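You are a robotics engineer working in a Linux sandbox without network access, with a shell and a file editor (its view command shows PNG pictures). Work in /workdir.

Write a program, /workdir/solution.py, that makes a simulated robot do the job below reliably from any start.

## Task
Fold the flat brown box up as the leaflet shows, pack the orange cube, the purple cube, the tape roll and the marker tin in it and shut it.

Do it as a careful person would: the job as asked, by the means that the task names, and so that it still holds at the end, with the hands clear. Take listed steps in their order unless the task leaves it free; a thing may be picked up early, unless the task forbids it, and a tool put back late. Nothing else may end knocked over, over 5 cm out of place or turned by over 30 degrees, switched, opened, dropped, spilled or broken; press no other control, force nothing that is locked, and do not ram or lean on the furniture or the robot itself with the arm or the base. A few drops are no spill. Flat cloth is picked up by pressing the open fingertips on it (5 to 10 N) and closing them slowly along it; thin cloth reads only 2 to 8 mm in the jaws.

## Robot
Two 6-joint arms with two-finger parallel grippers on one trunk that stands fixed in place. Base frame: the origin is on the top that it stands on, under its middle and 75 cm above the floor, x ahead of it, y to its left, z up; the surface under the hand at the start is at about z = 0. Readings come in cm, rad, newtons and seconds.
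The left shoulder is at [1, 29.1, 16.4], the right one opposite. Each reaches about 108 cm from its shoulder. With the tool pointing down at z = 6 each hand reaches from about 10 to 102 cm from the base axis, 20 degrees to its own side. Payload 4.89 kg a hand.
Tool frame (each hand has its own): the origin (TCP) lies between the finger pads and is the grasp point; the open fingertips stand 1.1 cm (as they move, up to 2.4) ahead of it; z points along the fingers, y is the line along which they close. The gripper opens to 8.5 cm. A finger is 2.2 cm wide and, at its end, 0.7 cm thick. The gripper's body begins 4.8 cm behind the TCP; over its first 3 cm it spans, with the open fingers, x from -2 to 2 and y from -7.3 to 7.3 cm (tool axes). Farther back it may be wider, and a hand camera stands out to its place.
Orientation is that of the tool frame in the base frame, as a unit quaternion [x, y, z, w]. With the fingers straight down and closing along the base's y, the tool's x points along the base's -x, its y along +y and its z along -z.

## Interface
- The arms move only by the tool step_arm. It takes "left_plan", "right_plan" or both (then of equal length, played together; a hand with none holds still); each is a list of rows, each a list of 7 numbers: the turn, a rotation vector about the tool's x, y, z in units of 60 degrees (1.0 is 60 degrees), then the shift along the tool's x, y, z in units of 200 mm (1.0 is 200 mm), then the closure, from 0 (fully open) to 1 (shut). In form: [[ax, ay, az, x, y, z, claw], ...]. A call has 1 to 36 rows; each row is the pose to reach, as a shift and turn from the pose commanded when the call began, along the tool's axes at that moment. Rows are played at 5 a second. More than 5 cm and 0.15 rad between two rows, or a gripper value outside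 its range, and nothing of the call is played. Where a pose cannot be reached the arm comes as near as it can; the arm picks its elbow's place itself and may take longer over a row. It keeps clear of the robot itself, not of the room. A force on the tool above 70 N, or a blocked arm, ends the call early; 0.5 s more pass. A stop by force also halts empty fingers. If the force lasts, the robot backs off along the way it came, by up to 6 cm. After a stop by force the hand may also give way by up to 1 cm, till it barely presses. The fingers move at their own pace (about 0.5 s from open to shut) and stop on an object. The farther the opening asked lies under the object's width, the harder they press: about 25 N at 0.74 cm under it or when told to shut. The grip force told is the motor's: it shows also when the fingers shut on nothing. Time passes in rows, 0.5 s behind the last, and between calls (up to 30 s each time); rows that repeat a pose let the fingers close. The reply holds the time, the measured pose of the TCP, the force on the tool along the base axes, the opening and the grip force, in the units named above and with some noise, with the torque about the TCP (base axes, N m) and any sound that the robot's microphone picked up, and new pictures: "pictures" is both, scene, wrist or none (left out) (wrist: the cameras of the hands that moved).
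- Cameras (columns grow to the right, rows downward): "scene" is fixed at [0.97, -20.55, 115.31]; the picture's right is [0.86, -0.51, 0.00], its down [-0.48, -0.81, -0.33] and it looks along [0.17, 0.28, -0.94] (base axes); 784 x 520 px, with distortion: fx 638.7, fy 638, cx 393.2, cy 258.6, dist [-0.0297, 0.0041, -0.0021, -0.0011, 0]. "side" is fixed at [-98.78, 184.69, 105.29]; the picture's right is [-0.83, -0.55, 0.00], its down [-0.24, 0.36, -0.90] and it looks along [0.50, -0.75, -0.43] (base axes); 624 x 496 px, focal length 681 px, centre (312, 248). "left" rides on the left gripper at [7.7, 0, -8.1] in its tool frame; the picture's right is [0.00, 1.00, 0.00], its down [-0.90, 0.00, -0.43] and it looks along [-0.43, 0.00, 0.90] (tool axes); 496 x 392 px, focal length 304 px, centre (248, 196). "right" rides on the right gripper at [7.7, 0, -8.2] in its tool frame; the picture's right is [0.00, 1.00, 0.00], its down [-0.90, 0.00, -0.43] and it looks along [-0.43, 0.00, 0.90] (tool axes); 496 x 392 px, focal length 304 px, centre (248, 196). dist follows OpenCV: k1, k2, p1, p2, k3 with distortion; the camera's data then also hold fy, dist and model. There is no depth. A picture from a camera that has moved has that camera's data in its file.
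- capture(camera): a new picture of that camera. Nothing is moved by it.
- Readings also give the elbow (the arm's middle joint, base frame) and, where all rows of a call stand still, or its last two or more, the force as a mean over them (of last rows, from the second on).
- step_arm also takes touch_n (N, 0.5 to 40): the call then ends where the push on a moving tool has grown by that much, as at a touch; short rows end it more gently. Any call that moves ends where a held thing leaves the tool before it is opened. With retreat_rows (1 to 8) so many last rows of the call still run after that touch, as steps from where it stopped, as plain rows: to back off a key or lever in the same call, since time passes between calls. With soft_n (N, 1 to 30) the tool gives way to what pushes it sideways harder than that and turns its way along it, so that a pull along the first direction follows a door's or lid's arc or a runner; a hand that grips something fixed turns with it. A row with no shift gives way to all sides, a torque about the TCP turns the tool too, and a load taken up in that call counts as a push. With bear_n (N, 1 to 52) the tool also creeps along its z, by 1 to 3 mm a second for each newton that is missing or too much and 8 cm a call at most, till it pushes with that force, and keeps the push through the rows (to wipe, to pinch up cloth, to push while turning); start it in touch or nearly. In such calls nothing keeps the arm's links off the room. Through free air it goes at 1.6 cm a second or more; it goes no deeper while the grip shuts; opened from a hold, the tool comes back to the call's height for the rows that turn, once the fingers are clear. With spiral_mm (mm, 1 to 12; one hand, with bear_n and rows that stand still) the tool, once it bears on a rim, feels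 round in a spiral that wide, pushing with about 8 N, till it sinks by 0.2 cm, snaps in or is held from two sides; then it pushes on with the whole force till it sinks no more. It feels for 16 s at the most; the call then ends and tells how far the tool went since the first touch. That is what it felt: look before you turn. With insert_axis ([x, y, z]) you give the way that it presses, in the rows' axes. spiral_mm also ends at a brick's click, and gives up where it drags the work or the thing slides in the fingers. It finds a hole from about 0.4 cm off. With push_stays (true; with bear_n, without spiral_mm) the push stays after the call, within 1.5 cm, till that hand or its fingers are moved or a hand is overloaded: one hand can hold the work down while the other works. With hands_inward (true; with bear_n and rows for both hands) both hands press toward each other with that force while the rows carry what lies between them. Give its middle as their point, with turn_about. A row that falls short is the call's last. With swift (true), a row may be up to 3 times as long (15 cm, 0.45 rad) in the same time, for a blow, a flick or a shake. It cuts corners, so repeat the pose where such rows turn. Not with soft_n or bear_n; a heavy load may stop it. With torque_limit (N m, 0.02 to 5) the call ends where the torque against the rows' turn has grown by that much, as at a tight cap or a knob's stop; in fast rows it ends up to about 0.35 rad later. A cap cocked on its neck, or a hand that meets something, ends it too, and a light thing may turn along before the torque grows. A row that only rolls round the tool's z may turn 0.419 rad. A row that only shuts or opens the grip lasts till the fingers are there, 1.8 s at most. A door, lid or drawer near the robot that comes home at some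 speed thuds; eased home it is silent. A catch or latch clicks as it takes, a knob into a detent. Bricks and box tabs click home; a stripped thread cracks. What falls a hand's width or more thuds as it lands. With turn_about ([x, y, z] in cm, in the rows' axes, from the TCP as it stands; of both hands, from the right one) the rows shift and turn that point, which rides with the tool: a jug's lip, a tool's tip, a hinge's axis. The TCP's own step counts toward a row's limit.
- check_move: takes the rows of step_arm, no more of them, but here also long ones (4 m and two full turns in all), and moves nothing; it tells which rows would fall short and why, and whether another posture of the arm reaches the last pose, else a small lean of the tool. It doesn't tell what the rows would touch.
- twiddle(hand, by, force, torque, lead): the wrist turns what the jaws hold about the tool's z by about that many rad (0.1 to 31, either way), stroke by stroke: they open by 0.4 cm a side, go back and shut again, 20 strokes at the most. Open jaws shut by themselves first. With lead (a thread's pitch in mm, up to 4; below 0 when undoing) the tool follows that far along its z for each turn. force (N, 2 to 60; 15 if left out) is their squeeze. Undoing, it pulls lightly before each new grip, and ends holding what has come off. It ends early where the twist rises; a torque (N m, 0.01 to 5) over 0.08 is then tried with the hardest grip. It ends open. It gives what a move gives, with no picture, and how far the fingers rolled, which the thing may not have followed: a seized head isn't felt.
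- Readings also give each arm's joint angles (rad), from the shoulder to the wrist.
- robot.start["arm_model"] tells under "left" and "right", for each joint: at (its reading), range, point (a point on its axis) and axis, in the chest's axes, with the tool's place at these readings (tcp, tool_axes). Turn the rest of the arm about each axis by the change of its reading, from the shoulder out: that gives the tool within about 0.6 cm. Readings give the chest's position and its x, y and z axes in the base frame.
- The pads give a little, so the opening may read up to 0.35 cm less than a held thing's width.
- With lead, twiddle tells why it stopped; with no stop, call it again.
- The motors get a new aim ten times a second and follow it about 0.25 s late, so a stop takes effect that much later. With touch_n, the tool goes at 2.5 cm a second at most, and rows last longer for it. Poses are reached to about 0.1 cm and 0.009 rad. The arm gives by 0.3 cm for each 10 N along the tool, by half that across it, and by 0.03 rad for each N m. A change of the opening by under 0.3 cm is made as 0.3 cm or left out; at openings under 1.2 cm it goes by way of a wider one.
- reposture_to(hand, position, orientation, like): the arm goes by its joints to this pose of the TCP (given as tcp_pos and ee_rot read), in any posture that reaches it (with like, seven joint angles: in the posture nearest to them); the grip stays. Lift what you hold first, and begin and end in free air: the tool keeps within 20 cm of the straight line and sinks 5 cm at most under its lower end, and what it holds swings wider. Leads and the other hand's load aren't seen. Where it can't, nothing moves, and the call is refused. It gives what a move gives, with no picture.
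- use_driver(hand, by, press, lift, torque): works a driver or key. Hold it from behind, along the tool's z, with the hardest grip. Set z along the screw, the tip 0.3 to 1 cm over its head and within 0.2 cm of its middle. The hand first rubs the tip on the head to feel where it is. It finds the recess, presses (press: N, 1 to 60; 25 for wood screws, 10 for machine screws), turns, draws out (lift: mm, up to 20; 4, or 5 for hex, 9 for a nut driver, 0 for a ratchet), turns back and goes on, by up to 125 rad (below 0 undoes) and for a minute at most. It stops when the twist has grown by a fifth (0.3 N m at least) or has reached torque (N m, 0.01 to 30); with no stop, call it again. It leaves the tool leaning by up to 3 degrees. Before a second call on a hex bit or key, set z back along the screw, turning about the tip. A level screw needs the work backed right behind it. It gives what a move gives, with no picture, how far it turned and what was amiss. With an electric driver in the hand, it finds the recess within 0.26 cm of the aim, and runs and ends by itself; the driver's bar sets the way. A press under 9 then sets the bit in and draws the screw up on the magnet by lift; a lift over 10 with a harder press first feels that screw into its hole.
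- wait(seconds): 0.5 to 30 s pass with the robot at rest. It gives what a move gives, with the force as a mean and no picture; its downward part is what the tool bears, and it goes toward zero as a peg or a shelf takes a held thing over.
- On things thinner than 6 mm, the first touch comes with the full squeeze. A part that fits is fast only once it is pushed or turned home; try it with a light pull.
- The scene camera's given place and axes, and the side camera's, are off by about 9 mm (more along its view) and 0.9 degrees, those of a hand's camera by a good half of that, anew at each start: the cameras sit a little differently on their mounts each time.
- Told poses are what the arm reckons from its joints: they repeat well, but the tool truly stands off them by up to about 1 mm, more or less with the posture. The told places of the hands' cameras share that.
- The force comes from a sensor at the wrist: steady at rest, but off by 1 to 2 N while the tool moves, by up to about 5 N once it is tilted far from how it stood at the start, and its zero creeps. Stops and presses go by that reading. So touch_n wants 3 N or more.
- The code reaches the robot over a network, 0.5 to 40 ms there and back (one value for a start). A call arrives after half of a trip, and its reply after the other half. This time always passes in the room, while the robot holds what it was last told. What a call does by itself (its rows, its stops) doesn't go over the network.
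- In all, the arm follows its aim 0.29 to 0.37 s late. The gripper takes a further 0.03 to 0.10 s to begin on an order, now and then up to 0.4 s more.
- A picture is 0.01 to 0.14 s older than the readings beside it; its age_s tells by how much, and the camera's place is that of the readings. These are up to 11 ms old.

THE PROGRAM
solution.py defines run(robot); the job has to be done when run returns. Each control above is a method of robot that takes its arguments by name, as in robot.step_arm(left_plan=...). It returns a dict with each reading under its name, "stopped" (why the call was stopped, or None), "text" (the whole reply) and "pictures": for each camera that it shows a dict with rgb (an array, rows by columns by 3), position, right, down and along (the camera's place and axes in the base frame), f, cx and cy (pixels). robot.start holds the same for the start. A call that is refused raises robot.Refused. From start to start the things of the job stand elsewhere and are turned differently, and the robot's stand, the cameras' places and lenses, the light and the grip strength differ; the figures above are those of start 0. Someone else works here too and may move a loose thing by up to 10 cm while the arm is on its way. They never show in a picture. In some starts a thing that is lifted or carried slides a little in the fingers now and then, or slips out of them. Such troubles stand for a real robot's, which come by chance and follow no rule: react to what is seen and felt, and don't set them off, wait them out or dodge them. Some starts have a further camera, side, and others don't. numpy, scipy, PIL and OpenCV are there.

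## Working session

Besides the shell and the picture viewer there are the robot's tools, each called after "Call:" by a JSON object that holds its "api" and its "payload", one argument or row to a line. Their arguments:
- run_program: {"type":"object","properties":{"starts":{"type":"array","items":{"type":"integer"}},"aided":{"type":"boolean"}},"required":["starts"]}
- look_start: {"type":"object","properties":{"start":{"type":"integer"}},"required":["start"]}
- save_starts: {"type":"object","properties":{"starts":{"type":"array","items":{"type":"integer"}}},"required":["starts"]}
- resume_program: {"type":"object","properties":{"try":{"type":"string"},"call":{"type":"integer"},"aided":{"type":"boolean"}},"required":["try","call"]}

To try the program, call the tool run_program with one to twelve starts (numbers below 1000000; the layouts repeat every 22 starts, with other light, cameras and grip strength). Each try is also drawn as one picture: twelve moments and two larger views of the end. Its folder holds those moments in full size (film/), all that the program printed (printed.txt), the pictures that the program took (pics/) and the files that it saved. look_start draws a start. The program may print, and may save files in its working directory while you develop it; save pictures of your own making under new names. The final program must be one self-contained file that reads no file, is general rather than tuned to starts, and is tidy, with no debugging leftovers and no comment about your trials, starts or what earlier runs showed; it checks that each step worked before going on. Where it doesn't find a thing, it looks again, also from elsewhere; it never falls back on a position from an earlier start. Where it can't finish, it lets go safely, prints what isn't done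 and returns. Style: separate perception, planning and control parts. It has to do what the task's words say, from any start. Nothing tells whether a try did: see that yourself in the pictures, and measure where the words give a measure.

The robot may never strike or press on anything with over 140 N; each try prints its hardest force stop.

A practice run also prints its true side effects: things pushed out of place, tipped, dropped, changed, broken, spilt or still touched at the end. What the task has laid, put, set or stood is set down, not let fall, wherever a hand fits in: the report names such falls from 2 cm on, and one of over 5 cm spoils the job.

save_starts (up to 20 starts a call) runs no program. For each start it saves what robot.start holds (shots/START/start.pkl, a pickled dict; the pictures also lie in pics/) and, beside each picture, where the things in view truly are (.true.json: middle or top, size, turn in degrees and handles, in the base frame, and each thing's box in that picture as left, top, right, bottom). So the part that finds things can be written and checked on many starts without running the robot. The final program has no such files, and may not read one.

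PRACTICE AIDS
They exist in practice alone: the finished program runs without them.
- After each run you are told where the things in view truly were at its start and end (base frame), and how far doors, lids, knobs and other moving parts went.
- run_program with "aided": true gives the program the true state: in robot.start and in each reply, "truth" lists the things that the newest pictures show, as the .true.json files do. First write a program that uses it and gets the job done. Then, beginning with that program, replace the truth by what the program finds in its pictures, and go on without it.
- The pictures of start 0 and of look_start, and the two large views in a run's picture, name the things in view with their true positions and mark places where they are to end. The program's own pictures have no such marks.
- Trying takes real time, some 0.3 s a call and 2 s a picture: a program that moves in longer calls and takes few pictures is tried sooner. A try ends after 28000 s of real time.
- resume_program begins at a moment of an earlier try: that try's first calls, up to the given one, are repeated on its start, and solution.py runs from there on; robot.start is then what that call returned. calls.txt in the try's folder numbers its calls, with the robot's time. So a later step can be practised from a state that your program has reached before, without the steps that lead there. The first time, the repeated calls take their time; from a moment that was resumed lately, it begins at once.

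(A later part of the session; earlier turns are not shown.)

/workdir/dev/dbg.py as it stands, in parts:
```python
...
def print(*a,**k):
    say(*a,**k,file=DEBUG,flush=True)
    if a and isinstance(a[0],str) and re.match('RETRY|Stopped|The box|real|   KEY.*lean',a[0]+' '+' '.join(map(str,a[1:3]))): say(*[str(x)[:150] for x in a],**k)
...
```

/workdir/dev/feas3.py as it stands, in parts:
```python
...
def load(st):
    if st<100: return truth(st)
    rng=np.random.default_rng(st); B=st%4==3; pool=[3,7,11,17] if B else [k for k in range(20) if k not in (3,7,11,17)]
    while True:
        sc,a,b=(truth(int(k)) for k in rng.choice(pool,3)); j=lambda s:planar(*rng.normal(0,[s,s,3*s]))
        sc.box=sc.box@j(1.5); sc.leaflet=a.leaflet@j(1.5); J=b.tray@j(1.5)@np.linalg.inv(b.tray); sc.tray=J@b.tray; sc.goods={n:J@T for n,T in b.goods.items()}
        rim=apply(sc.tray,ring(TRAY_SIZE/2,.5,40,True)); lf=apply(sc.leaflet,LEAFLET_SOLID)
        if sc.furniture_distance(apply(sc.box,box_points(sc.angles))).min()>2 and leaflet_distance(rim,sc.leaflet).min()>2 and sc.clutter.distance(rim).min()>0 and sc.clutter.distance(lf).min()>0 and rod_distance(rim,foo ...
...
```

```bash
cd /workdir && cat > dev/s1.py <<'EOF'
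import pickle,sys,re,numpy as np
for r in sys.argv[1:]:
    L=pickle.load(open(f'/workdir/runs/{r}/log.pkl','rb')); print('==',r)
    for e in L[-3:]:
        T={t['name'][15:]:t for t in e['truth'] or [] if t['name'].startswith('flat brown') and 'now' in t}
        g=lambda n,k:T[n][k] if n in T else None
        print('  ',e['tag'],round(e['reply']['time_s']),'lid',g('lid','now'),g('lid','centre'),'flap',g('lid flap','centre'),'back',g('back wall','now'))
print(T['lid']); print([t for t in e['truth'] if t['name']=='flat brown box'])
EOF
python3 dev/s1.py 088_start8 091_start8 089_start8 093_start39 093_start38 093_start20 086_start9 086_start11 2>&1; grep -E "T |shut|push" runs/091_start8/debug.txt | tail -22 | cut -c1-150; grep -E "T |shut|push" runs/088_start8/debug.txt | cut -c1-150
```

```text
== 088_start8
   check 1176 lid 90.4 [28.9, -12.1, 5.0] flap [31.0, -20.7, 2.9] back 90.2
   check 1180 lid 90.5 [28.9, -12.1, 5.0] flap [31.0, -20.7, 2.9] back 90.3
   inspect 1186 lid 90.5 [28.9, -12.1, 5.0] flap [31.0, -20.7, 2.9] back None
== 091_start8
   check 1201 lid 90.4 [28.2, -12.3, 5.1] flap [31.5, -20.5, 3.1] back 89.8
   check 1210 lid 92.4 [28.2, -12.3, 4.8] flap [31.5, -20.4, 2.4] back 89.9
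   inspect 1218 lid 92.4 [28.2, -12.2, 4.8] flap [31.5, -20.4, 2.5] back None
== 089_start8
   wait 1143 lid 92.5 [28.8, -11.7, 4.8] flap [31.0, -20.2, 2.4] back 89.8
   check 1143 lid 92.5 [28.8, -11.7, 4.8] flap [31.0, -20.2, 2.4] back 89.8
   inspect 1151 lid 92.5 [28.8, -11.6, 4.9] flap [31.0, -20.2, 2.6] back None
== 093_start39
   check 1114 lid 90.2 [20.9, -6.5, 5.0] flap [23.2, -15.1, 2.9] back None
   check 1122 lid 91.8 [20.9, -6.5, 4.8] flap [23.2, -15.0, 2.4] back None
   inspect 1129 lid 91.8 [20.9, -6.5, 4.8] flap [23.2, -15.0, 2.5] back None
== 093_start38
   check 1114 lid 89.9 [14.3, 16.0, 5.1] flap [5.5, 17.6, 3.0] back None
   check 1123 lid 91.9 [14.3, 16.0, 4.8] flap [5.6, 17.6, 2.4] back None
   inspect 1130 lid 91.9 [14.3, 16.0, 4.8] flap [5.6, 17.6, 2.5] back None
== 093_start20
   check 1029 lid 90.0 [26.5, -14.0, 5.1] flap [24.9, -22.7, 3.0] back None
   check 1038 lid 91.9 [26.5, -13.9, 4.8] flap [24.9, -22.6, 2.4] back None
   inspect 1045 lid 91.9 [26.5, -13.9, 4.8] flap [24.9, -22.6, 2.4] back None
== 086_start9
   confirm_box 1130 lid 20.2 [26.8, 26.2, 11.6] flap [29.1, 27.5, 20.3] back None
   check 1153 lid 90.7 [11.2, 17.2, 5.0] flap [3.5, 12.8, 2.8] back None
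   inspect 1160 lid 90.7 [11.2, 17.2, 5.0] flap [3.5, 12.8, 2.8] back None
== 086_start11
   confirm_box 989 lid 22.0 [24.4, 6.6, 12.1] flap [24.2, 8.6, 20.9] back None
   check 1012 lid 90.8 [26.0, -11.0, 4.9] flap [26.7, -19.8, 2.7] back None
   inspect 1018 lid 90.9 [26.0, -10.9, 4.9] flap [26.7, -19.8, 2.7] back None
{'name': 'flat brown box lid', 'centre': [26.0, -10.9, 4.9], 'moves': 'turns', 'axis': [1.0, 0.08, 0.0], 'pivot': [25.2, -1.6, 5.2], 'now': 90.9, 'shut_open': [90.0, 0.0]}
[{'name': 'flat brown box', 'centre': [26.0, -11.4, 0.2], 'size': [18.8, 19.8, 0.3], 'yaw': 5.0, 'tilt': 0, 'foot_top_z': [0.0, 0.3]}]
plan shut left 1.5 1.3 off -2 z [-0.  -0.2 -1. ] t 1154
      T confirm_box Lside=89.2 RFE=89.6 Rside=89.3 Rwing=87.2 err=(0.6, 0.5, -8, 0) flap=104.1 front=89.4 inner=89.2 lid=29.4 rim=90.0
      T find_box LBE=83.8 err=(-0.1, -0.1, 0, 0)
plan shut left 1.5 1.3 off -2 z [-0.  -0.2 -1. ] t 1163
      T confirm_box Lwing=87.0 err=(-0.2, 0.0, 0, 0)
   push [-2.  14.1  4.6] F [-0.4  1.   3.1] w 0.0 call 506
      T push LBE=85.6 RBE=85.7 back=43.1 err=(-0.1, 0.2, 0, 0) lid=71.0
   push [-2.  12.   6.7] F [-0.5 -0.1 -1. ] w 0.0 call 508
      T push LBE=87.6 RBE=87.6 back=63.2 err=(-0.1, 0.2, 0, 0) lid=55.4
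   push [-2.   8.7  7.5] F [-0.4  0.5  0.3] w 0.0 call 510
      T push back=80.5 err=(-0.1, 0.2, 0, 0) lid=59.3
   push [-2.1  5.4  7.7] F [-1.1 -0.2  0.3] w 0.0 call 512
      T push LBE=89.2 RBE=89.2 back=84.9 err=(-0.1, 0.2, 0, 0) lid=71.6
   push [-2.  -5.1  5.5] F [-0.9 -1.   1.3] w 0.0 call 514
      T push back=89.8 err=(-0.1, 0.1, 0, 0) lid=90.4
   shut [-2.  -5.1  5. ] F [-0.8 -1.4  0.9] w 0.0 call 517
      T shut err=(-0.1, 0.1, 0, 0) lid=92.4
      T find_box err=(0.0, -0.2, 0, 0)
plan shut left 1.7 1.5 off 2 z [-0.  -0.2 -1. ] t 1094
      T confirm_box LFE=89.6 Lside=89.2 Rside=89.3 Rwing=87.3 err=(-0.0, -0.0, 0, 0) flap=104.2 front=89.4 inner=89.1 lid=29.8 rim=90.1
   push [ 2.1 14.   5.5] F [-1.  -0.5  1. ] w 0.0 call 470
      T push LBE=85.5 Lwing=87.1 RBE=85.6 back=42.1 err=(-0.0, 0.5, 1, 0) lid=57.7
   push [ 2.1 11.5  7.9] F [-0.4 -0.1 -0.3] w 0.0 call 472
      T push LBE=87.4 RBE=87.4 back=60.6 err=(-0.0, 0.5, 1, 0) lid=53.6
   push [2.1 7.8 8.5] F [-0.8  0.6  0.3] w 0.0 call 474
      T push LBE=91.9 back=78.3 err=(0.0, 0.6, 1, 0) lid=58.0
   push [2.2 4.8 8. ] F [-0.4 -0.1  0.7] w 0.0 call 476
      T push LBE=89.2 RBE=89.2 back=84.6 err=(-0.0, 0.5, 1, 0) lid=70.1
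   push [ 2.2 -5.3  5.6] F [-0.7 -0.5  0.9] w 0.0 call 478
      T push back=89.4 err=(-0.0, 0.5, 1, 0) lid=90.4
   shut [ 2.2 -5.3  5.6] F [-0.8 -1.   0.9] w 0.0 call 480
      T shut err=(-0.0, 0.5, 1, 0)
      T find_box err=(-0.0, -0.2, 1, 0) lid=42.5
plan shut left 1.7 1.5 off 2 z [-0.  -0.2 -1. ] t 1141
      T confirm_box err=(-0.0, 0.0, 0, 0)
   push [ 2.  14.1  5.5] F [-0.7 -0.8  0.6] w 0.0 call 492
      T push LBE=86.2 RBE=86.2 back=47.7 err=(-0.0, 0.0, 0, 0) lid=52.8
   push [ 2.  11.6  7.9] F [-0.4 -0.8 -0.2] w 0.0 call 494
      T push back=64.1 err=(-0.0, 0.1, 0, 0) lid=50.9
   push [2.  7.9 8.4] F [-0.3 -0.   0.4] w 0.0 call 496
      T push LBE=88.8 RBE=88.8 back=78.9 err=(-0.0, 0.5, 0, 0) lid=58.4
   push [2.  5.  7.9] F [-1.4 -0.6  0.9] w 0.0 call 498
      T push back=84.7 err=(-0.0, 0.5, 0, 0) lid=70.6
   push [ 2.  -5.2  5.4] F [-0.5 -0.5  1.1] w 0.0 call 500
      T push back=90.2 err=(-0.0, 0.5, 0, 0) lid=90.4
   shut [ 2.  -5.2  5.4] F [-0.4 -0.9  1.1] w 0.0 call 502
      T shut err=(-0.0, 0.5, 0, 0)
      T find_box err=(0.0, -0.1, 0, 0)
```

```bash
cd /workdir && wc -l src/*.py && cat src/40_strokes.py
```

```text
    19 src/00_head.py
   355 src/10_geometry.py
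   287 src/20_perception.py
    99 src/30_motion.py
   602 src/40_strokes.py
   154 src/50_control.py
   105 src/55_eyes.py
   531 src/60_folder.py
   117 src/70_job.py
  2269 total
# ======================================================================================
# Planning: the strokes that fold the box, in the box's frame
# ======================================================================================
# A role is one hand's share in a stroke: alternative rows of key poses, each with its room toward
# the box and its cost. A helper's `beside` names the worker's key poses that it has to keep clear of.
# A role that `presses` needs the table under its last pose. A variant's `errand` holds the balls of an arm
# that is busy elsewhere on the table, and that the box must leave room for.
Role = namedtuple("Role", "poses claw rooms costs beside presses", defaults=[False])
Variant = namedtuple("Variant", "offset work helps hands errand", defaults=[HANDS, None])
Stroke = namedtuple("Stroke", "name variants points tall")
Flap = namedtuple("Flap", "crease outward length offsets pins")  # pins: along the crease and behind it

SIGN = {"right": 1.0, "left": -1.0}
FLAPS = {"right side": Flap(9.4 * X, X, 5.0, (0, -5, 5), [(0, 16), (-5, 16), (5, 16)]),
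         "left side": Flap(-9.4 * X, -X, 5.0, (0, -5, 5), [(0, 16), (-5, 16), (5, 16)]),
         "inner": Flap(-15.2 * Y, -Y, 5.15, (0,), [(0, 18.5), (0, 22)]),
         "flap": Flap(33.7 * Y, Y, 4.0, (0, -5, 5), [(0, 15), (-6, 15), (6, 15), (-6, 11), (6, 11)])}
PEAKS = {"side": 152, "ear": 145, "inner": 115, "flap": 112, "wing": 155}  # card springs back by about 0.4
HELD = {"back": 47, "lid": 28, "flap": 172}  # the creases while a hand holds the lid
LET_GO = {"back": 43, "lid": 23, "flap": 104}
LID_PANELS = ("lid", "flap", "right wing", "left wing")
WALL_CLAW = claw_for(3.4)
FINGER = 0.63  # from the tool's axis to the outer face of the shut fingers
RIM_Y, RIM_Z = -9.55, 5.3
FLOOR_PINS = [(0, -3, CARD), (0, -5.5, CARD), (-5, -4, CARD), (5, -4, CARD)]
SLOTS = np.array([(x, y, CARD) for y in (-3.6, 3.8) for x in (-3.8, 3.8)])
RIDING_WIDTH = 6.4
LID_GRIP = 14.8  # how far from its crease the fingertips hold the lid
# Taking the lid: its slope, the fingertip's depth under its edge, the wrist's lean, and the fingers' opening.
SQUEEZING = [(120, 0.8, 25, 3.0), (108, 0.8, 12, 3.0), (98, 1.0, 0, 3.0), (92, 1.5, 0, 2.8), (90, 2.1, 0, 2.4),
             (90, 2.9, 0, 1.6), (90, 18.7 - LID_GRIP, 0, 1.1), (89.7, 18.7 - LID_GRIP, 0, 1.0)]


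def orientations(facings, leans=(), towards=(), cost=1.0):
    """Orientations with their costs."""
    tilts = [(0, 0)] + list(product(leans, towards))
    return [(upright(facing, lean, toward), cost * lean / 20) for lean, toward in tilts for facing in facings]


PIN_TURNS = orientations(range(0, 360, 45), (12, 24), range(0, 360, 45), 0.5)


def make_role(rows, claw=1.0, beside=None, shapes=(), touching=()):
    """A role from pairs of key poses and cost. Those that would hit the box in one of `shapes` are left out."""
    poses, costs = np.array([poses for poses, _ in rows]), np.array([cost for _, cost in rows])
    blocks = [block for angles in shapes for name, block in raised_blocks(angles).items() if name not in touching]
    gaps = (blocks_distance(gripper_balls(poses, claw), blocks) - RADII[GRIPPER]).min(-1)
    rooms = gaps.min(-1) + 1.2
    free = (rooms > 0) & (gaps[:, 0] > 0.3)
    return Role(poses[free], claw, rooms[free], costs[free], beside)


def tips_at(points, R, claw=1.0):
    return [at_tip(point, R, claw) for point in points]


def pin_role(points, shapes, beside, touching=(), turns=PIN_TURNS):
    """Pressing on the box with the shut fingers."""
    rows = [(tips_at([np.add(p, 7 * Z), p], R), cost) for p in points for R, cost in turns]
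    return make_role(rows, 1.0, beside, shapes, touching)._replace(presses=True)


def tall_blocks(shapes):
    return [(T, half) for angles in shapes for T, half in raised_blocks(angles).values() if T[2, 3] > 7.0]


def make_stroke(name, variants, shapes, sway=(np.eye(4),)):
    """`shapes` are the crease angles that the box goes through, `sway` the ways it may shift meanwhile."""
    points = np.concatenate([apply(T, box_points(angles)) for angles in shapes for T in sway])
    return Stroke(name, variants, points, tall_blocks(shapes))


def flap_point(flap, offset, out, z):
    """The place `out` beyond a flap's crease and `offset` along it."""
    return flap.crease + np.cross(Z, flap.outward) * offset + flap.outward * out + Z * z


def pressing_point(flap, offset, deg):
    """Where the shut fingertips hold a flap folded by this angle."""
    reach, (cos, sin, _) = flap.length - 1.0, heading(deg)
    return flap_point(flap, offset, reach * cos + CARD / 2 * sin + FINGER, reach * sin + CARD / 2 * (1 - cos))


def flap_stroke(name, angles):
    """Lifts a flat flap by its edge and folds it over. The inner wall then draws the front wall up."""
    flap, peak = FLAPS[name], PEAKS[name.split()[-1]]
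    along = np.degrees(np.arctan2(*flap.outward[1::-1])) + np.array([90, -90])
    shapes = [{**angles, name: deg} for deg in (0, 15, 60, 100, peak)]
    shapes += [{**angles, "front": deg} for deg in (15, 45, 90) if name == "inner"]
    variants = []
    for offset in flap.offsets:
        tips = [flap_point(flap, offset, flap.length + 1.5, z) for z in (8, 0)] + [pressing_point(flap, offset, peak)]
        tips += [flap_point(flap, offset, 3.0, flap.length + 4.0)] + [(0, -11, 13), (0, -9.9, 8)] * (name == "inner")
        work = make_role([(tips_at(tips, R), cost + abs(offset) / 20) for R, cost in orientations(along, (10,), along, 2)])
        pins = [flap_point(flap, at, -back, CARD) for at, back in flap.pins if at == offset or name == "flap"]
        variants.append(Variant(offset, work, [pin_role(pins, shapes, range(len(tips)))]))
    return make_stroke(name, variants, shapes)


def ear_signs(name):
    return SIGN[name.split()[0]], 1.0 if "back" in name else -1.0


def ear_path(name, angles, R, count):
    """The fingertips' way round an ear's crease, from outside the side wall."""
    (sx, sy), radius, peak = ear_signs(name), 4.6, PEAKS["ear"]
    crease_x = 9.4 + 3.0 * heading(angles[PANELS[name].parent])[0]
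    normal = heading(peak) * [sx, sy, 0]
    half = 1.1 * abs(normal @ R[:, 0]) + FINGER * abs(normal @ R[:, 1]) + CARD / 2 + 2.2 * max(normal @ R[:, 2], 0)
    sweep = np.radians(np.linspace(-35, peak - np.degrees(np.arcsin(half / radius)), count))
    return np.column_stack([sx * (crease_x - radius * np.sin(sweep)), sy * (9.55 + radius * np.cos(sweep)),
                            np.full(count, 2.0)])


def ear_stroke(name, angles):
    """Sweeps an ear inward. The wrist may only lean outward: fingers that overhang the ear would jam it."""
    sx, sy = ear_signs(name)
    shapes = [{**angles, name: deg} for deg in (0, 45, 90)]
    rows, outward = [], np.degrees(np.arctan2(sy, sx))
    for R, cost in orientations(range(0, 360, 45), (9, 20), outward + np.array([-45, 0, 45]), 2):
        tips = ear_path(name, angles, R, 3)
        rows.append((tips_at([tips[0] + 7 * Z, *tips, tips[1] + 6 * Z], R), cost))
    pins = [(x * sx, y * sy, CARD) for x, y in [(-5, 0), (0, -5), (5, -5), (-5, -5)]]
    return make_stroke(name, [Variant(0, make_role(rows), [pin_role(pins, shapes, range(5))])], shapes)


def roll_stroke(name, angles):
    """Rolls the inner wall over the ears and pinches it, while the other hand presses its tabs home."""
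    shapes = [angles, {**angles, "front": 90, "inner": 30}]
    variants = []
    for x in (5, -5):
        tips = [(x, -19, 12), (x, -17, 7.5), (x, -6.8, 5.8), (x, RIM_Y, 2.0)]
        work = make_role([(tips_at(tips, R), cost) for R, cost in orientations((0, 180), (10,), (0, 180), 2)], 0.6)
        pin = pin_role([(-0.6 * x, 5, CARD), (-x, 3, CARD)], shapes, (0, 2, 3))
        press = pin_role([(-1.2 * x, RIM_Y, RIM_Z)], (), (3,), turns=orientations(range(0, 360, 45), (10,), (0, 180), 2))
        variants.append(Variant(x, work, [pin, press]))
    return make_stroke(name, variants, shapes)


def stands_up(angles):
    return angles["back"] > 10


def behind_lid(angles, deg, depth):
    """A point just behind the lid, `depth` under its far edge, with the lid pushed from rest to this slope.
    A back wall that has been raised before takes its share of the turn."""
    back = angles["back"] + 0.45 * (deg - slope(angles)) * stands_up(angles)
    below = np.interp(deg, [75, 90], [0, 1]) * (heading(deg)[0] * Y + (heading(deg)[1] - 1) * Z) + Z
    edge = apply(panel_frame("lid", {"back": back, "lid": deg - back}), [0, 33.7, CARD / 2])
    return edge + 0.2 * Y - depth * below


def slope(angles):
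    """The lid's angle against the table."""
    return angles["back"] + angles["lid"]


def riding_pose(R, point, lean, width=RIDING_WIDTH):
    """The pose with the inner edge of the rear fingertip at a point and the wrist leaning back."""
    R, rear = turn(-X, lean) @ R, np.sign(R[1, 1])
    return at_tip(point + 0.35 * rear * R[:, 1], R, claw_for(width), rear)


def swing(angles):
    """The slope that the lid needs before the fingers can close over its flap."""
    return 120 if angles["flap"] < 85 else 92


def riding_way(angles):
    """The rear fingertip's places, and the leans, that swing the lid up."""
    start, end = slope(angles), swing(angles)
    degs, lifted = np.linspace(start, end, int(abs(end - start)) // 4 + 2), max(start, 40)
    first = np.interp(start, [0, 8, 30], [0.1, 1.0, 1.8])
    depths = np.interp(degs, [lifted, (lifted + end) / 2, end], [first, 1.2, 0.8])
    return np.array([behind_lid(angles, *both) for both in zip(degs, depths)]), np.interp(degs, [end - 40, end], [10, 25])


def squeezing_poses(R, x, angles):
    """The poses in which the fingers close over the flap of the lid that they have swung up."""
    return [riding_pose(R, behind_lid(angles, min(deg, swing(angles)), depth) + x * X, lean, width)
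            for deg, depth, lean, width in SQUEEZING]


def holding_pose(R, x, angles, lean):
    """The pose of a hand that took the upright lid with orientation R, `x` from its middle."""
    return at_tip(apply(panel_frame("lid", angles), [x, 15 + LID_GRIP, CARD]), turn(-X, lean) @ R)


def raising_pose(R, x, back, squeeze=0.0):
    """The hand leans against the lid's crease, which would otherwise give in place of the back wall's.
    The weaker its grip, the more it has to."""
    angles = {"back": back, "lid": 90 - back + np.interp(back, [0, 50, 82], [0, 2, 4])}
    return holding_pose(R, x, angles, np.interp(back, [30, 82], [0, np.interp(squeeze, [13, 32], [20, 14])]))


def lid_stroke(name, angles):
    """Swings the lid up, takes hold of it and stands the back wall up by it. A lid that has to be taken
    once more is taken in a way that lets the other hand fold the named wing on the spot."""
    slopes = [deg for deg in (10, 45, 105, 120) if slope(angles) < deg <= swing(angles)]
    shapes = [angles, {**angles, **HELD}] + [{**angles, "back": back, "lid": 90 - back} for back in (0, 90)]
    shapes += [{**angles, "lid": deg - angles["back"]} for deg in slopes]
    (points, leans), variants = riding_way(angles), []
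    keys = [(points[0] + [0, 3, 8], leans[0]), (points[0] + [0, 3, 0.5], leans[0])]
    keys += [(points[i], leans[i]) for i in (len(points) // 2, -1)]
    helps = [pin_role(FLOOR_PINS, shapes, (0, 3, 4, 5, 6, 7))]
    if stands_up(angles):
        helps.append(wing_role(name, {**angles, **HELD}))
    for x in (0, -2, 2):
        rows = [([riding_pose(R, point + x * X, lean) for point, lean in keys] + [squeezing_poses(R, x, angles)[2]]
                 + [raising_pose(R, x, 0), raising_pose(R, x, 82), holding_pose(R, x, HELD, 90 - slope(HELD))], cost + abs(x) / 3)
                for R, cost in orientations((0, 180), (10, 20), (0, 180), 0.6)]
        variants.append(Variant(x, make_role(rows, 0.5), helps))
    return make_stroke(name, variants, shapes)


FINGER_CORNERS = np.array([(x, side * y, z) for x in (-1.1, 1.1) for side in (-1, 1)
                           for y, z in ((FINGER, 0), (1.2, -0.7), (1.2, -1.6))])
HELD_AXES = turn(-X, 90 - slope(HELD))  # from the upright lid to the held one
HELD_GRIP = apply(panel_frame("lid", HELD), [0, 15 + LID_GRIP, CARD])


def wing_point(sign, R, deg):
    """Where the shut fingertips hold a wing of the held lid at an angle.
    Their inner corner bears on it far from its crease, where the push twists the lid least."""
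    along, normal = heading(-deg) * [sign, 1, 0], heading(90 - deg) * [sign, 1, 0]
    corners = FINGER_CORNERS @ R.T @ HELD_AXES
    bearing = np.exp(-corners @ (normal + np.interp(deg, [30, 90], [0.5, 0]) * along) / 0.2)
    reach = np.interp(deg, [45, 80, 115, 140], [3.3, 2.5, 2.5, 3.0]) - bearing @ (corners @ along) / bearing.sum()
    offset = [8.85 * sign, 0.15, -0.3] + reach * along + (CARD / 2 - (corners @ normal).min()) * normal
    return HELD_GRIP + HELD_AXES @ offset


def wing_role(name, angles):
    sign = SIGN[name.split()[0]]
    turns = orientations(range(0, 360, 45), (15, 30, 45), [270 + sign * deg for deg in (0, 40, 80, 110)], 0.4)
    turns = [(HELD_AXES @ R, cost) for R, cost in turns]
    paths = [([wing_point(sign, R, deg) for deg in (-25, 30, 90, PEAKS["wing"])], R, cost) for R, cost in turns]
    rows = [(tips_at([tips[0] + 6 * Z, *tips], R), cost) for tips, R, cost in paths]
    return make_role(rows, 1.0, (-1,), [angles], (name,))


def wing_stroke(name, angles, holder, hold):
    """Folds a wing while the other hand holds the lid in the pose `hold`. The box sways meanwhile."""
    variant = Variant(0, make_role([([hold], 0.0)]), [wing_role(name, angles)], (holder,))
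    return make_stroke(name, [variant], [angles, {**angles, **LET_GO}], [hinge(HELD_GRIP, Z, deg) for deg in (-4, 4)])


def grasp_poses(name, places, facings, lean):
    """Poses above and at a good in these places. The wrist leans about the line on which the fingers close."""
    good, (cos, sin, _) = GOODS[name], heading(abs(lean))
    depth = (good.height / 2 - 0.35 - 1.1 * sin) / cos
    turns = [upright(facing, lean, facing) for facing in facings]
    poses = np.array([at_tip(place + good.height / 2 * Z + depth * R[:, 2], R, claw_for(good.width))
                      for place in places for R in turns])
    return np.stack([shifted(poses, 9 * Z), poses], 1)


def pack_stroke(scene, name):
    """Sets a good down in the box. A variant's offset is the pair of poses in which its hand takes the good up."""
    good, lying, variants = GOODS[name], scene.goods[name], []
    around = replace(scene, goods={key: T for key, T in scene.goods.items() if key != name})
    slots = [slot for slot in SLOTS if goods_distance(slot, scene.packed) > good.radius + 0.5]
    for hand, lean in product(HANDS, (0, 12, -12, 22, -22)):
        picks = grasp_poses(name, [lying[:3, 3]], yaw_of(lying) + np.arange(0, 360, good.period), lean)
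< truncated lines 276-365 >
...ef plan_variant(scene, stroke, variant, hand, bound):
    tall, work, best = [(scene.box @ T, half) for T, half in stroke.tall], variant.work, None
    rows, rooms, balls = role_options(scene, work, hand, tall, bound)
    helpers = []
    for role in variant.helps if len(rows) else ():
        helpers.append((role, *role_options(scene, role, other(hand), tall, bound)))
        if not len(helpers[-1][1]):
            return None
    for row, room, keys in list(zip(rows, rooms, balls))[:6]:
        cost, helps, leeway = work.costs[row], [], 0.0
        for role, help_rows, help_rooms, help_balls in helpers:
            if room - cost <= bound:
                break
            apart = np.min([ball_gaps(help_balls, GUARD, keys[key], GUARD).min(1) for key in role.beside], 0)
            both = np.minimum(apart, help_rooms)
            j = np.argmax(both - role.costs[help_rows] + 0.02 * np.minimum(apart, 8))
            room, leeway = min(room, both[j]), max(leeway, role.costs[help_rows[j]])
            helps.append(role.poses[help_rows[j]])
        if len(helps) == len(helpers) and room - cost - leeway > bound:
            best = Plan(room - cost - leeway, room, stroke, hand, variant.offset, work.poses[row], helps)
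            bound = best.score
    return best


def plan_stroke(scene, stroke, bound=-3.0):
    """The best choice of hands and poses for a stroke with the box where it lies; None if none beats `bound`."""
    best = None
    for variant in stroke.variants:
        if variant.errand is not None and (scene.box_distance(variant.errand) - BULK).min() < 0.3:
            continue
        for hand in variant.hands:
            best = plan_variant(scene, stroke, variant, hand, best.score if best else bound) or best
    return best


# ======================================================================================
# Planning: where the box has to lie, and how it gets there
# ======================================================================================
class Table:
    """The room around the box at every place of a lattice, and the cheapest ways there from where it lies.
    `holding` names a hand that has to come along, and its pose on the box."""
    XS, YS, YAWS = np.arange(6.0, 47), np.arange(-32.0, 35), np.arange(-100.0, 101, 5)
    CELL, RIM, LEVELS = 0.5, 45.0, (0.0, 2 * CARD, 6.0)

    def __init__(self, scene, holding=None):
        xs, ys = (np.arange(a[0] - self.RIM, a[-1] + self.RIM, self.CELL) for a in (self.XS, self.YS))
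        ground = np.stack([*np.meshgrid(xs, ys, indexing="ij"), np.full((len(xs), len(ys)), 0.5)], -1)
        self.scene, self.holding, self.corner, self.points = scene, holding, ground[0, 0, :2], box_points(scene.angles)
        tray = [] if scene.tray is None else [(scene.tray, np.array([*TRAY_SIZE / 2, 9]))]
        low = np.minimum(scene.furniture_distance(ground), blocks_distance(ground, tray)) - 0.5
        feet = rod_distance(ground, footprints(10.2 if self.points[:, 2].max() > 2 else 8.0))
        high = scene.furniture_distance(ground + self.LEVELS[2] * Z) - 0.5
        self.maps = np.array([low, np.minimum(low, feet), np.minimum(high, feet)], np.float32)

    def maps_for(self, points):
        """Pairs of distance map and points. High card passes over the tray. Flat card may lie under the robot's
        feet, as it does at the start, but the middle of the floor has to stay clear of them."""
        points = np.concatenate([points, ring(4.0, 1.0, 12)])
        levels = np.digitize(points[:, 2], self.LEVELS[1:])
        return [(distances, np.unique((points[levels == k, :2] / self.CELL).round(), axis=0) * self.CELL)
                for k, distances in enumerate(self.maps)]

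    def holder_room(self, places):
        if self.holding is None:
            return np.full(len(places), 99.0)
        (hand, hold), tall = self.holding, tall_blocks([self.scene.angles])
        return np.concatenate([arm_room(self.scene, hand, part @ hold, 1.0, [(part @ T, half) for T, half in tall])[0] - 0.7
                               for part in np.array_split(places, len(places) // 2000 + 1)])

    def room_at(self, places, points):
        rooms = []
        for distances, part in self.maps_for(points):
            cells = (apply_all(places, np.column_stack([part, 0 * part[:, 0]]))[..., :2] - self.corner) / self.CELL
            rooms.append(ndimage.map_coordinates(distances, np.moveaxis(cells, -1, 0), order=1, mode="nearest")
                         .min(-1, initial=99.0))
        return np.minimum.reduce([*rooms, self.holder_room(places)])

    def room_all_over(self, points):
        rooms = np.full((len(self.XS), len(self.YS), len(self.YAWS)), 99.0, np.float32)
        for (distances, part), (k, yaw) in product(self.maps_for(points), enumerate(self.YAWS)):
            room = rooms[..., k].copy()
            for i, j in ((part @ turn(Z, yaw)[:2, :2].T + self.RIM) / self.CELL).round().astype(int):
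                np.minimum(room, distances[i::2, j::2][:len(self.XS), :len(self.YS)], out=room)
            rooms[..., k] = room
        return rooms

    def place(self, node):
        return planar(self.XS[node[0]], self.YS[node[1]], self.YAWS[node[2]])

    def explore(self):
        """Finds the effort of sliding the box to each place. Narrow passages count many times over."""
        rooms, box = self.room_all_over(self.points), self.scene.box
        if self.holding is not None:
            rooms[rooms > -2] = np.minimum(rooms[rooms > -2], self.holder_room(np.array([*map(self.place, np.argwhere(rooms > -2))])))
        here = tuple(np.abs(axis - value).argmin() for axis, value in
                     zip((self.XS, self.YS, self.YAWS), (*box[:2, 3], yaw_of(box))))
        toll = np.where(rooms >= min(-0.7, rooms[here] - 0.4), 1 + np.maximum(2 - rooms, 0) ** 4, np.inf)
        number, links = np.arange(rooms.size).reshape(rooms.shape), []
        for step in list(product((1, 0, -1), repeat=3))[:13]:
            a, b = (tuple(slice(max(-s * way, 0), n - max(s * way, 0)) for s, n in zip(step, rooms.shape)) for way in (1, -1))
            length = np.linalg.norm(np.multiply(step, (1, 1, 1.3))) * (toll[a] + toll[b]) / 2
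            free = np.isfinite(length)
            links.append((length[free], number[a][free], number[b][free]))
        lengths, starts, ends = map(np.concatenate, zip(*links))
        graph = sparse.csr_matrix((lengths, (starts, ends)), (rooms.size,) * 2)
        effort, self.before = dijkstra(graph, False, number[here], return_predecessors=True)
        self.effort = effort.reshape(rooms.shape)

    def best_place(self, stroke, samples=150):
        """The reachable place where a stroke has most room for little effort: its node and the plan there."""
        rooms, rng = self.room_all_over(stroke.points), np.random.default_rng(0)
        penalty = 0.5 * np.maximum(2.0 - rooms, 0) + 0.01 * self.effort + 0.1 * np.maximum(12 - self.XS, 0)[:, None, None]
        penalty[rooms < 0.3] = np.inf
        nodes = np.argwhere(np.isfinite(penalty))
        nodes = nodes[rng.permutation(len(nodes))[:samples]]
        found, tried = [(-6.0, None, None)], set()

        def consider(node, bound):
            node = tuple(np.clip(node, 0, np.array(rooms.shape) - 1))
            if node not in tried and bound + penalty[node] < AMPLE:
                tried.add(node)
                plan = plan_stroke(replace(self.scene, box=self.place(node)), stroke, bound + penalty[node])
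                if plan and plan.score - penalty[node] > found[-1][0]:
                    found.append((plan.score - penalty[node], node, plan))
                    found.sort(key=lambda entry: -entry[0])

        for node in sorted(map(tuple, nodes), key=lambda node: penalty[node]):
            consider(node, found[0][0] - 0.7 * (found[0][0] < 1.0))
        for spread in np.linspace(3.0, 0.7, samples if len(found) > 1 else 0):
            node = found[rng.integers(min(len(found) - 1, int(spread + 0.5)))][1]
            consider(node + rng.normal(0, spread, 3).round().astype(int), found[0][0] + 0.05)
        return found[0]

    def best_of(self, strokes):
        """The best place for the first of some strokes that has a good one, or else for any."""
        best = (-9.0, None, None)
        for stroke in strokes:
            best = max(best, self.best_place(stroke), key=lambda entry: entry[0])
            if best[0] > 1.0:
                break
        if best[2] is None or best[2].room < 0.2:
            best = max([best, self.best_place(strokes[0], 700)], key=lambda entry: entry[0])
        if best[2] is None or best[2].room < 0:
            raise Failed(f"there is no place with room for the {strokes[0].name}")
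        return best

    def way_to(self, node):
        """Places, about 1 cm apart, from where the box lies to a node, straight wherever that is no tighter."""
        numbers = [np.ravel_multi_index(node, self.effort.shape)]
        while self.before[numbers[-1]] >= 0:
            numbers.append(self.before[numbers[-1]])
        stops = [self.scene.box] + [self.place(np.unravel_index(n, self.effort.shape)) for n in numbers[-2::-1] or numbers]
        rooms, way, i = np.minimum(self.room_at(np.array(stops), self.points), 2.0), [stops[0]], 0
        while i < len(stops) - 1:
            for j in range(len(stops) - 1, i, -1):
                distance, angle = gap(stops[i], stops[j])
                line = np.array([blend(stops[i], stops[j], s) for s in np.linspace(0, 1, int(distance + 15 * angle) + 2)])
                needed = np.interp(np.linspace(i, j, len(line)), range(len(rooms)), rooms) - 0.4
                if j == i + 1 or (self.room_at(line, self.points) >= needed).all():
                    way, i = way + list(line[1:]), j
                    break
        return np.array(way)


def sliding_role(angles):
    """The grips by which the box can be slid: a pinch on a standing wall, or open fingers on the flat blank."""
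    walls = [((9.4 * s, y), 90) for side, s in SIGN.items() if angles[side + " side"] > 55 for y in (-4, 0, 4)]
    walls += [((x, RIM_Y), 0) for x in (-4, 0, 4) if angles["rim"] > 70]
    rows = [(tips_at([(*spot, 10), (*spot, 2.8)], R), cost + 0.8 * (along == 0)) for spot, along in walls
            for R, cost in orientations((along, along + 180), (12, 24), (along, along + 180))]
    if rows:
        return make_role(rows, WALL_CLAW, None, [angles], [name for name in PANELS if name not in LID_PANELS])
    return make_role([(tips_at([(x, y, 7), (x, y, CARD)], R, 0.0), np.hypot(x, y - 7) / 8) for x in (-4, 0, 4)
                      for y in (-3, 2, 7, 12, 17) for R, _ in orientations(range(0, 360, 45))], 0.0)


def plan_slide(scene, way):
    """The hand and grip that take the box farthest along a way: the hand, its key poses, and how many places."""
    role, tall, best = sliding_role(scene.angles), tall_blocks([scene.angles]), (-99.0, None, None, 0)
    for hand in HANDS:
        alive, rooms, last = np.arange(len(role.poses)), np.minimum(role.rooms, AMPLE), None
        for count, place in enumerate(way, 1):
            poses = place @ role.poses[alive]
            room = arm_room(scene, hand, poses, role.claw, [(place @ T, half) for T, half in tall])[0].min(1)
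            roll = joints_for(hand, poses[:, 1])[:, 5]
            good = (room > 0.5) & (np.abs(roll - (roll if last is None else last)) < 1)
            alive, rooms, last = alive[good], np.minimum(rooms, room)[good], roll[good]
            if not len(alive):
                break
            scores = 0.25 * count + 2.0 * (count == len(way)) + rooms - role.costs[alive]
            if count > 1 and scores.max() > best[0]:
                best = (scores.max(), hand, role.poses[alive[scores.argmax()]], count)
    return best[1:] + (role.claw,)


# ======================================================================================
# Planning: where to look from
# ======================================================================================
CAMERA = np.array([7.7, 0, -8.1])
SIGHT = unit([-0.26, 0, 0.97])  # the middle of what the fingers leave free of the picture


def stands_out(eyes, points, angles):
    """Which points have no part of the box, in this shape, before or behind them as seen from each eye."""
    covered = False
    for name, panel in PANELS.items():
        T = np.linalg.inv(panel_frame(name, angles) @ pose(CARD / 2 * Z))
        start, end = apply(T, eyes)[:, None], apply(T, points)
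        hit = (start + (end - start) * start[..., 2:] / (start - end)[..., 2:])[..., :2]
        covered |= ((hit > panel.outline.min(0) - 0.3) & (hit < panel.outline.max(0) + 0.3)).all(-1)
    return ~covered


def telltale_area(box, eyes, shows, shapes):
    """The area by which the outlines of two shapes of the box differ as seen from each eye."""
    eyes, area = apply(np.linalg.inv(box), eyes), 0.0
    for (angles, others), (name, panel) in product((shapes, shapes[::-1]), PANELS.items()):
        frame, middle = panel_frame(name, angles), panel.outline.mean(0)
        if not np.allclose(frame, panel_frame(name, others), atol=0.1):
            points = apply(frame, edge_points(middle + 0.7 * (panel.outline - middle), 2.5, CARD / 2))
            facing = np.abs(unit(points - eyes[:, None]) @ frame[:3, 2])
            telling = stands_out(eyes, points, others) & shows(apply(box, points))
            area += np.ptp(panel.outline, axis=0).prod() * (facing * telling).mean(1)
    return area


def plan_views(scene, hand, q, claw, neighbour, points, distances, shapes):
    """Poses from which a hand's camera sees the points and can tell the first of some shapes of the box
    from the others. They come best first, each with its merit."""
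    turns = np.array([upright(facing, lean, facing + toward) for facing in range(0, 360, 30)
                      for lean, toward in ((0, 0), (15, 0), (18, 90), (18, 180), (18, 270))])
    middle = (points.min(0) + points.max(0)) / 2
    poses = np.array([pose(middle - R @ (CAMERA + distance * SIGHT), R) for R in turns for distance in distances])
    goals = joints_for(hand, poses)
    free = clearance(scene, hand, goals, claw, neighbour) > 2.0
    poses, goals = poses[free], goals[free]
    eyes, own = poses[:, :3, 3] + poses[:, :3, :3] @ CAMERA, balls_of(hand, goals, claw)

    def shows(points):
        rays = (points - eyes[:, None]) @ poses[:, :3, :3] @ turn(Y, -25.5)
        framed = (np.abs(rays[..., 0]) < 0.6 * rays[..., 2]) & (np.abs(rays[..., 1]) < 0.77 * rays[..., 2])
        return framed & ~hidden_by(eyes, points, own, RADII + 0.3) & ~hidden_by(eyes, points, neighbour, RADII + 0.8)

    telling = 1.0
    for shape in shapes[1:]:
        telling = np.minimum(telling, 0.4 + telltale_area(scene.box, eyes, shows, (shapes[0], shape)) / 12)
    merit = telling * shows(points).mean(1) - 0.05 * np.linalg.norm(goals - q, axis=1)
    merit -= 0.004 * np.linalg.norm(eyes - middle, axis=1)
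    return [(merit[i], hand, poses[i]) for i in np.argsort(-merit)]
```

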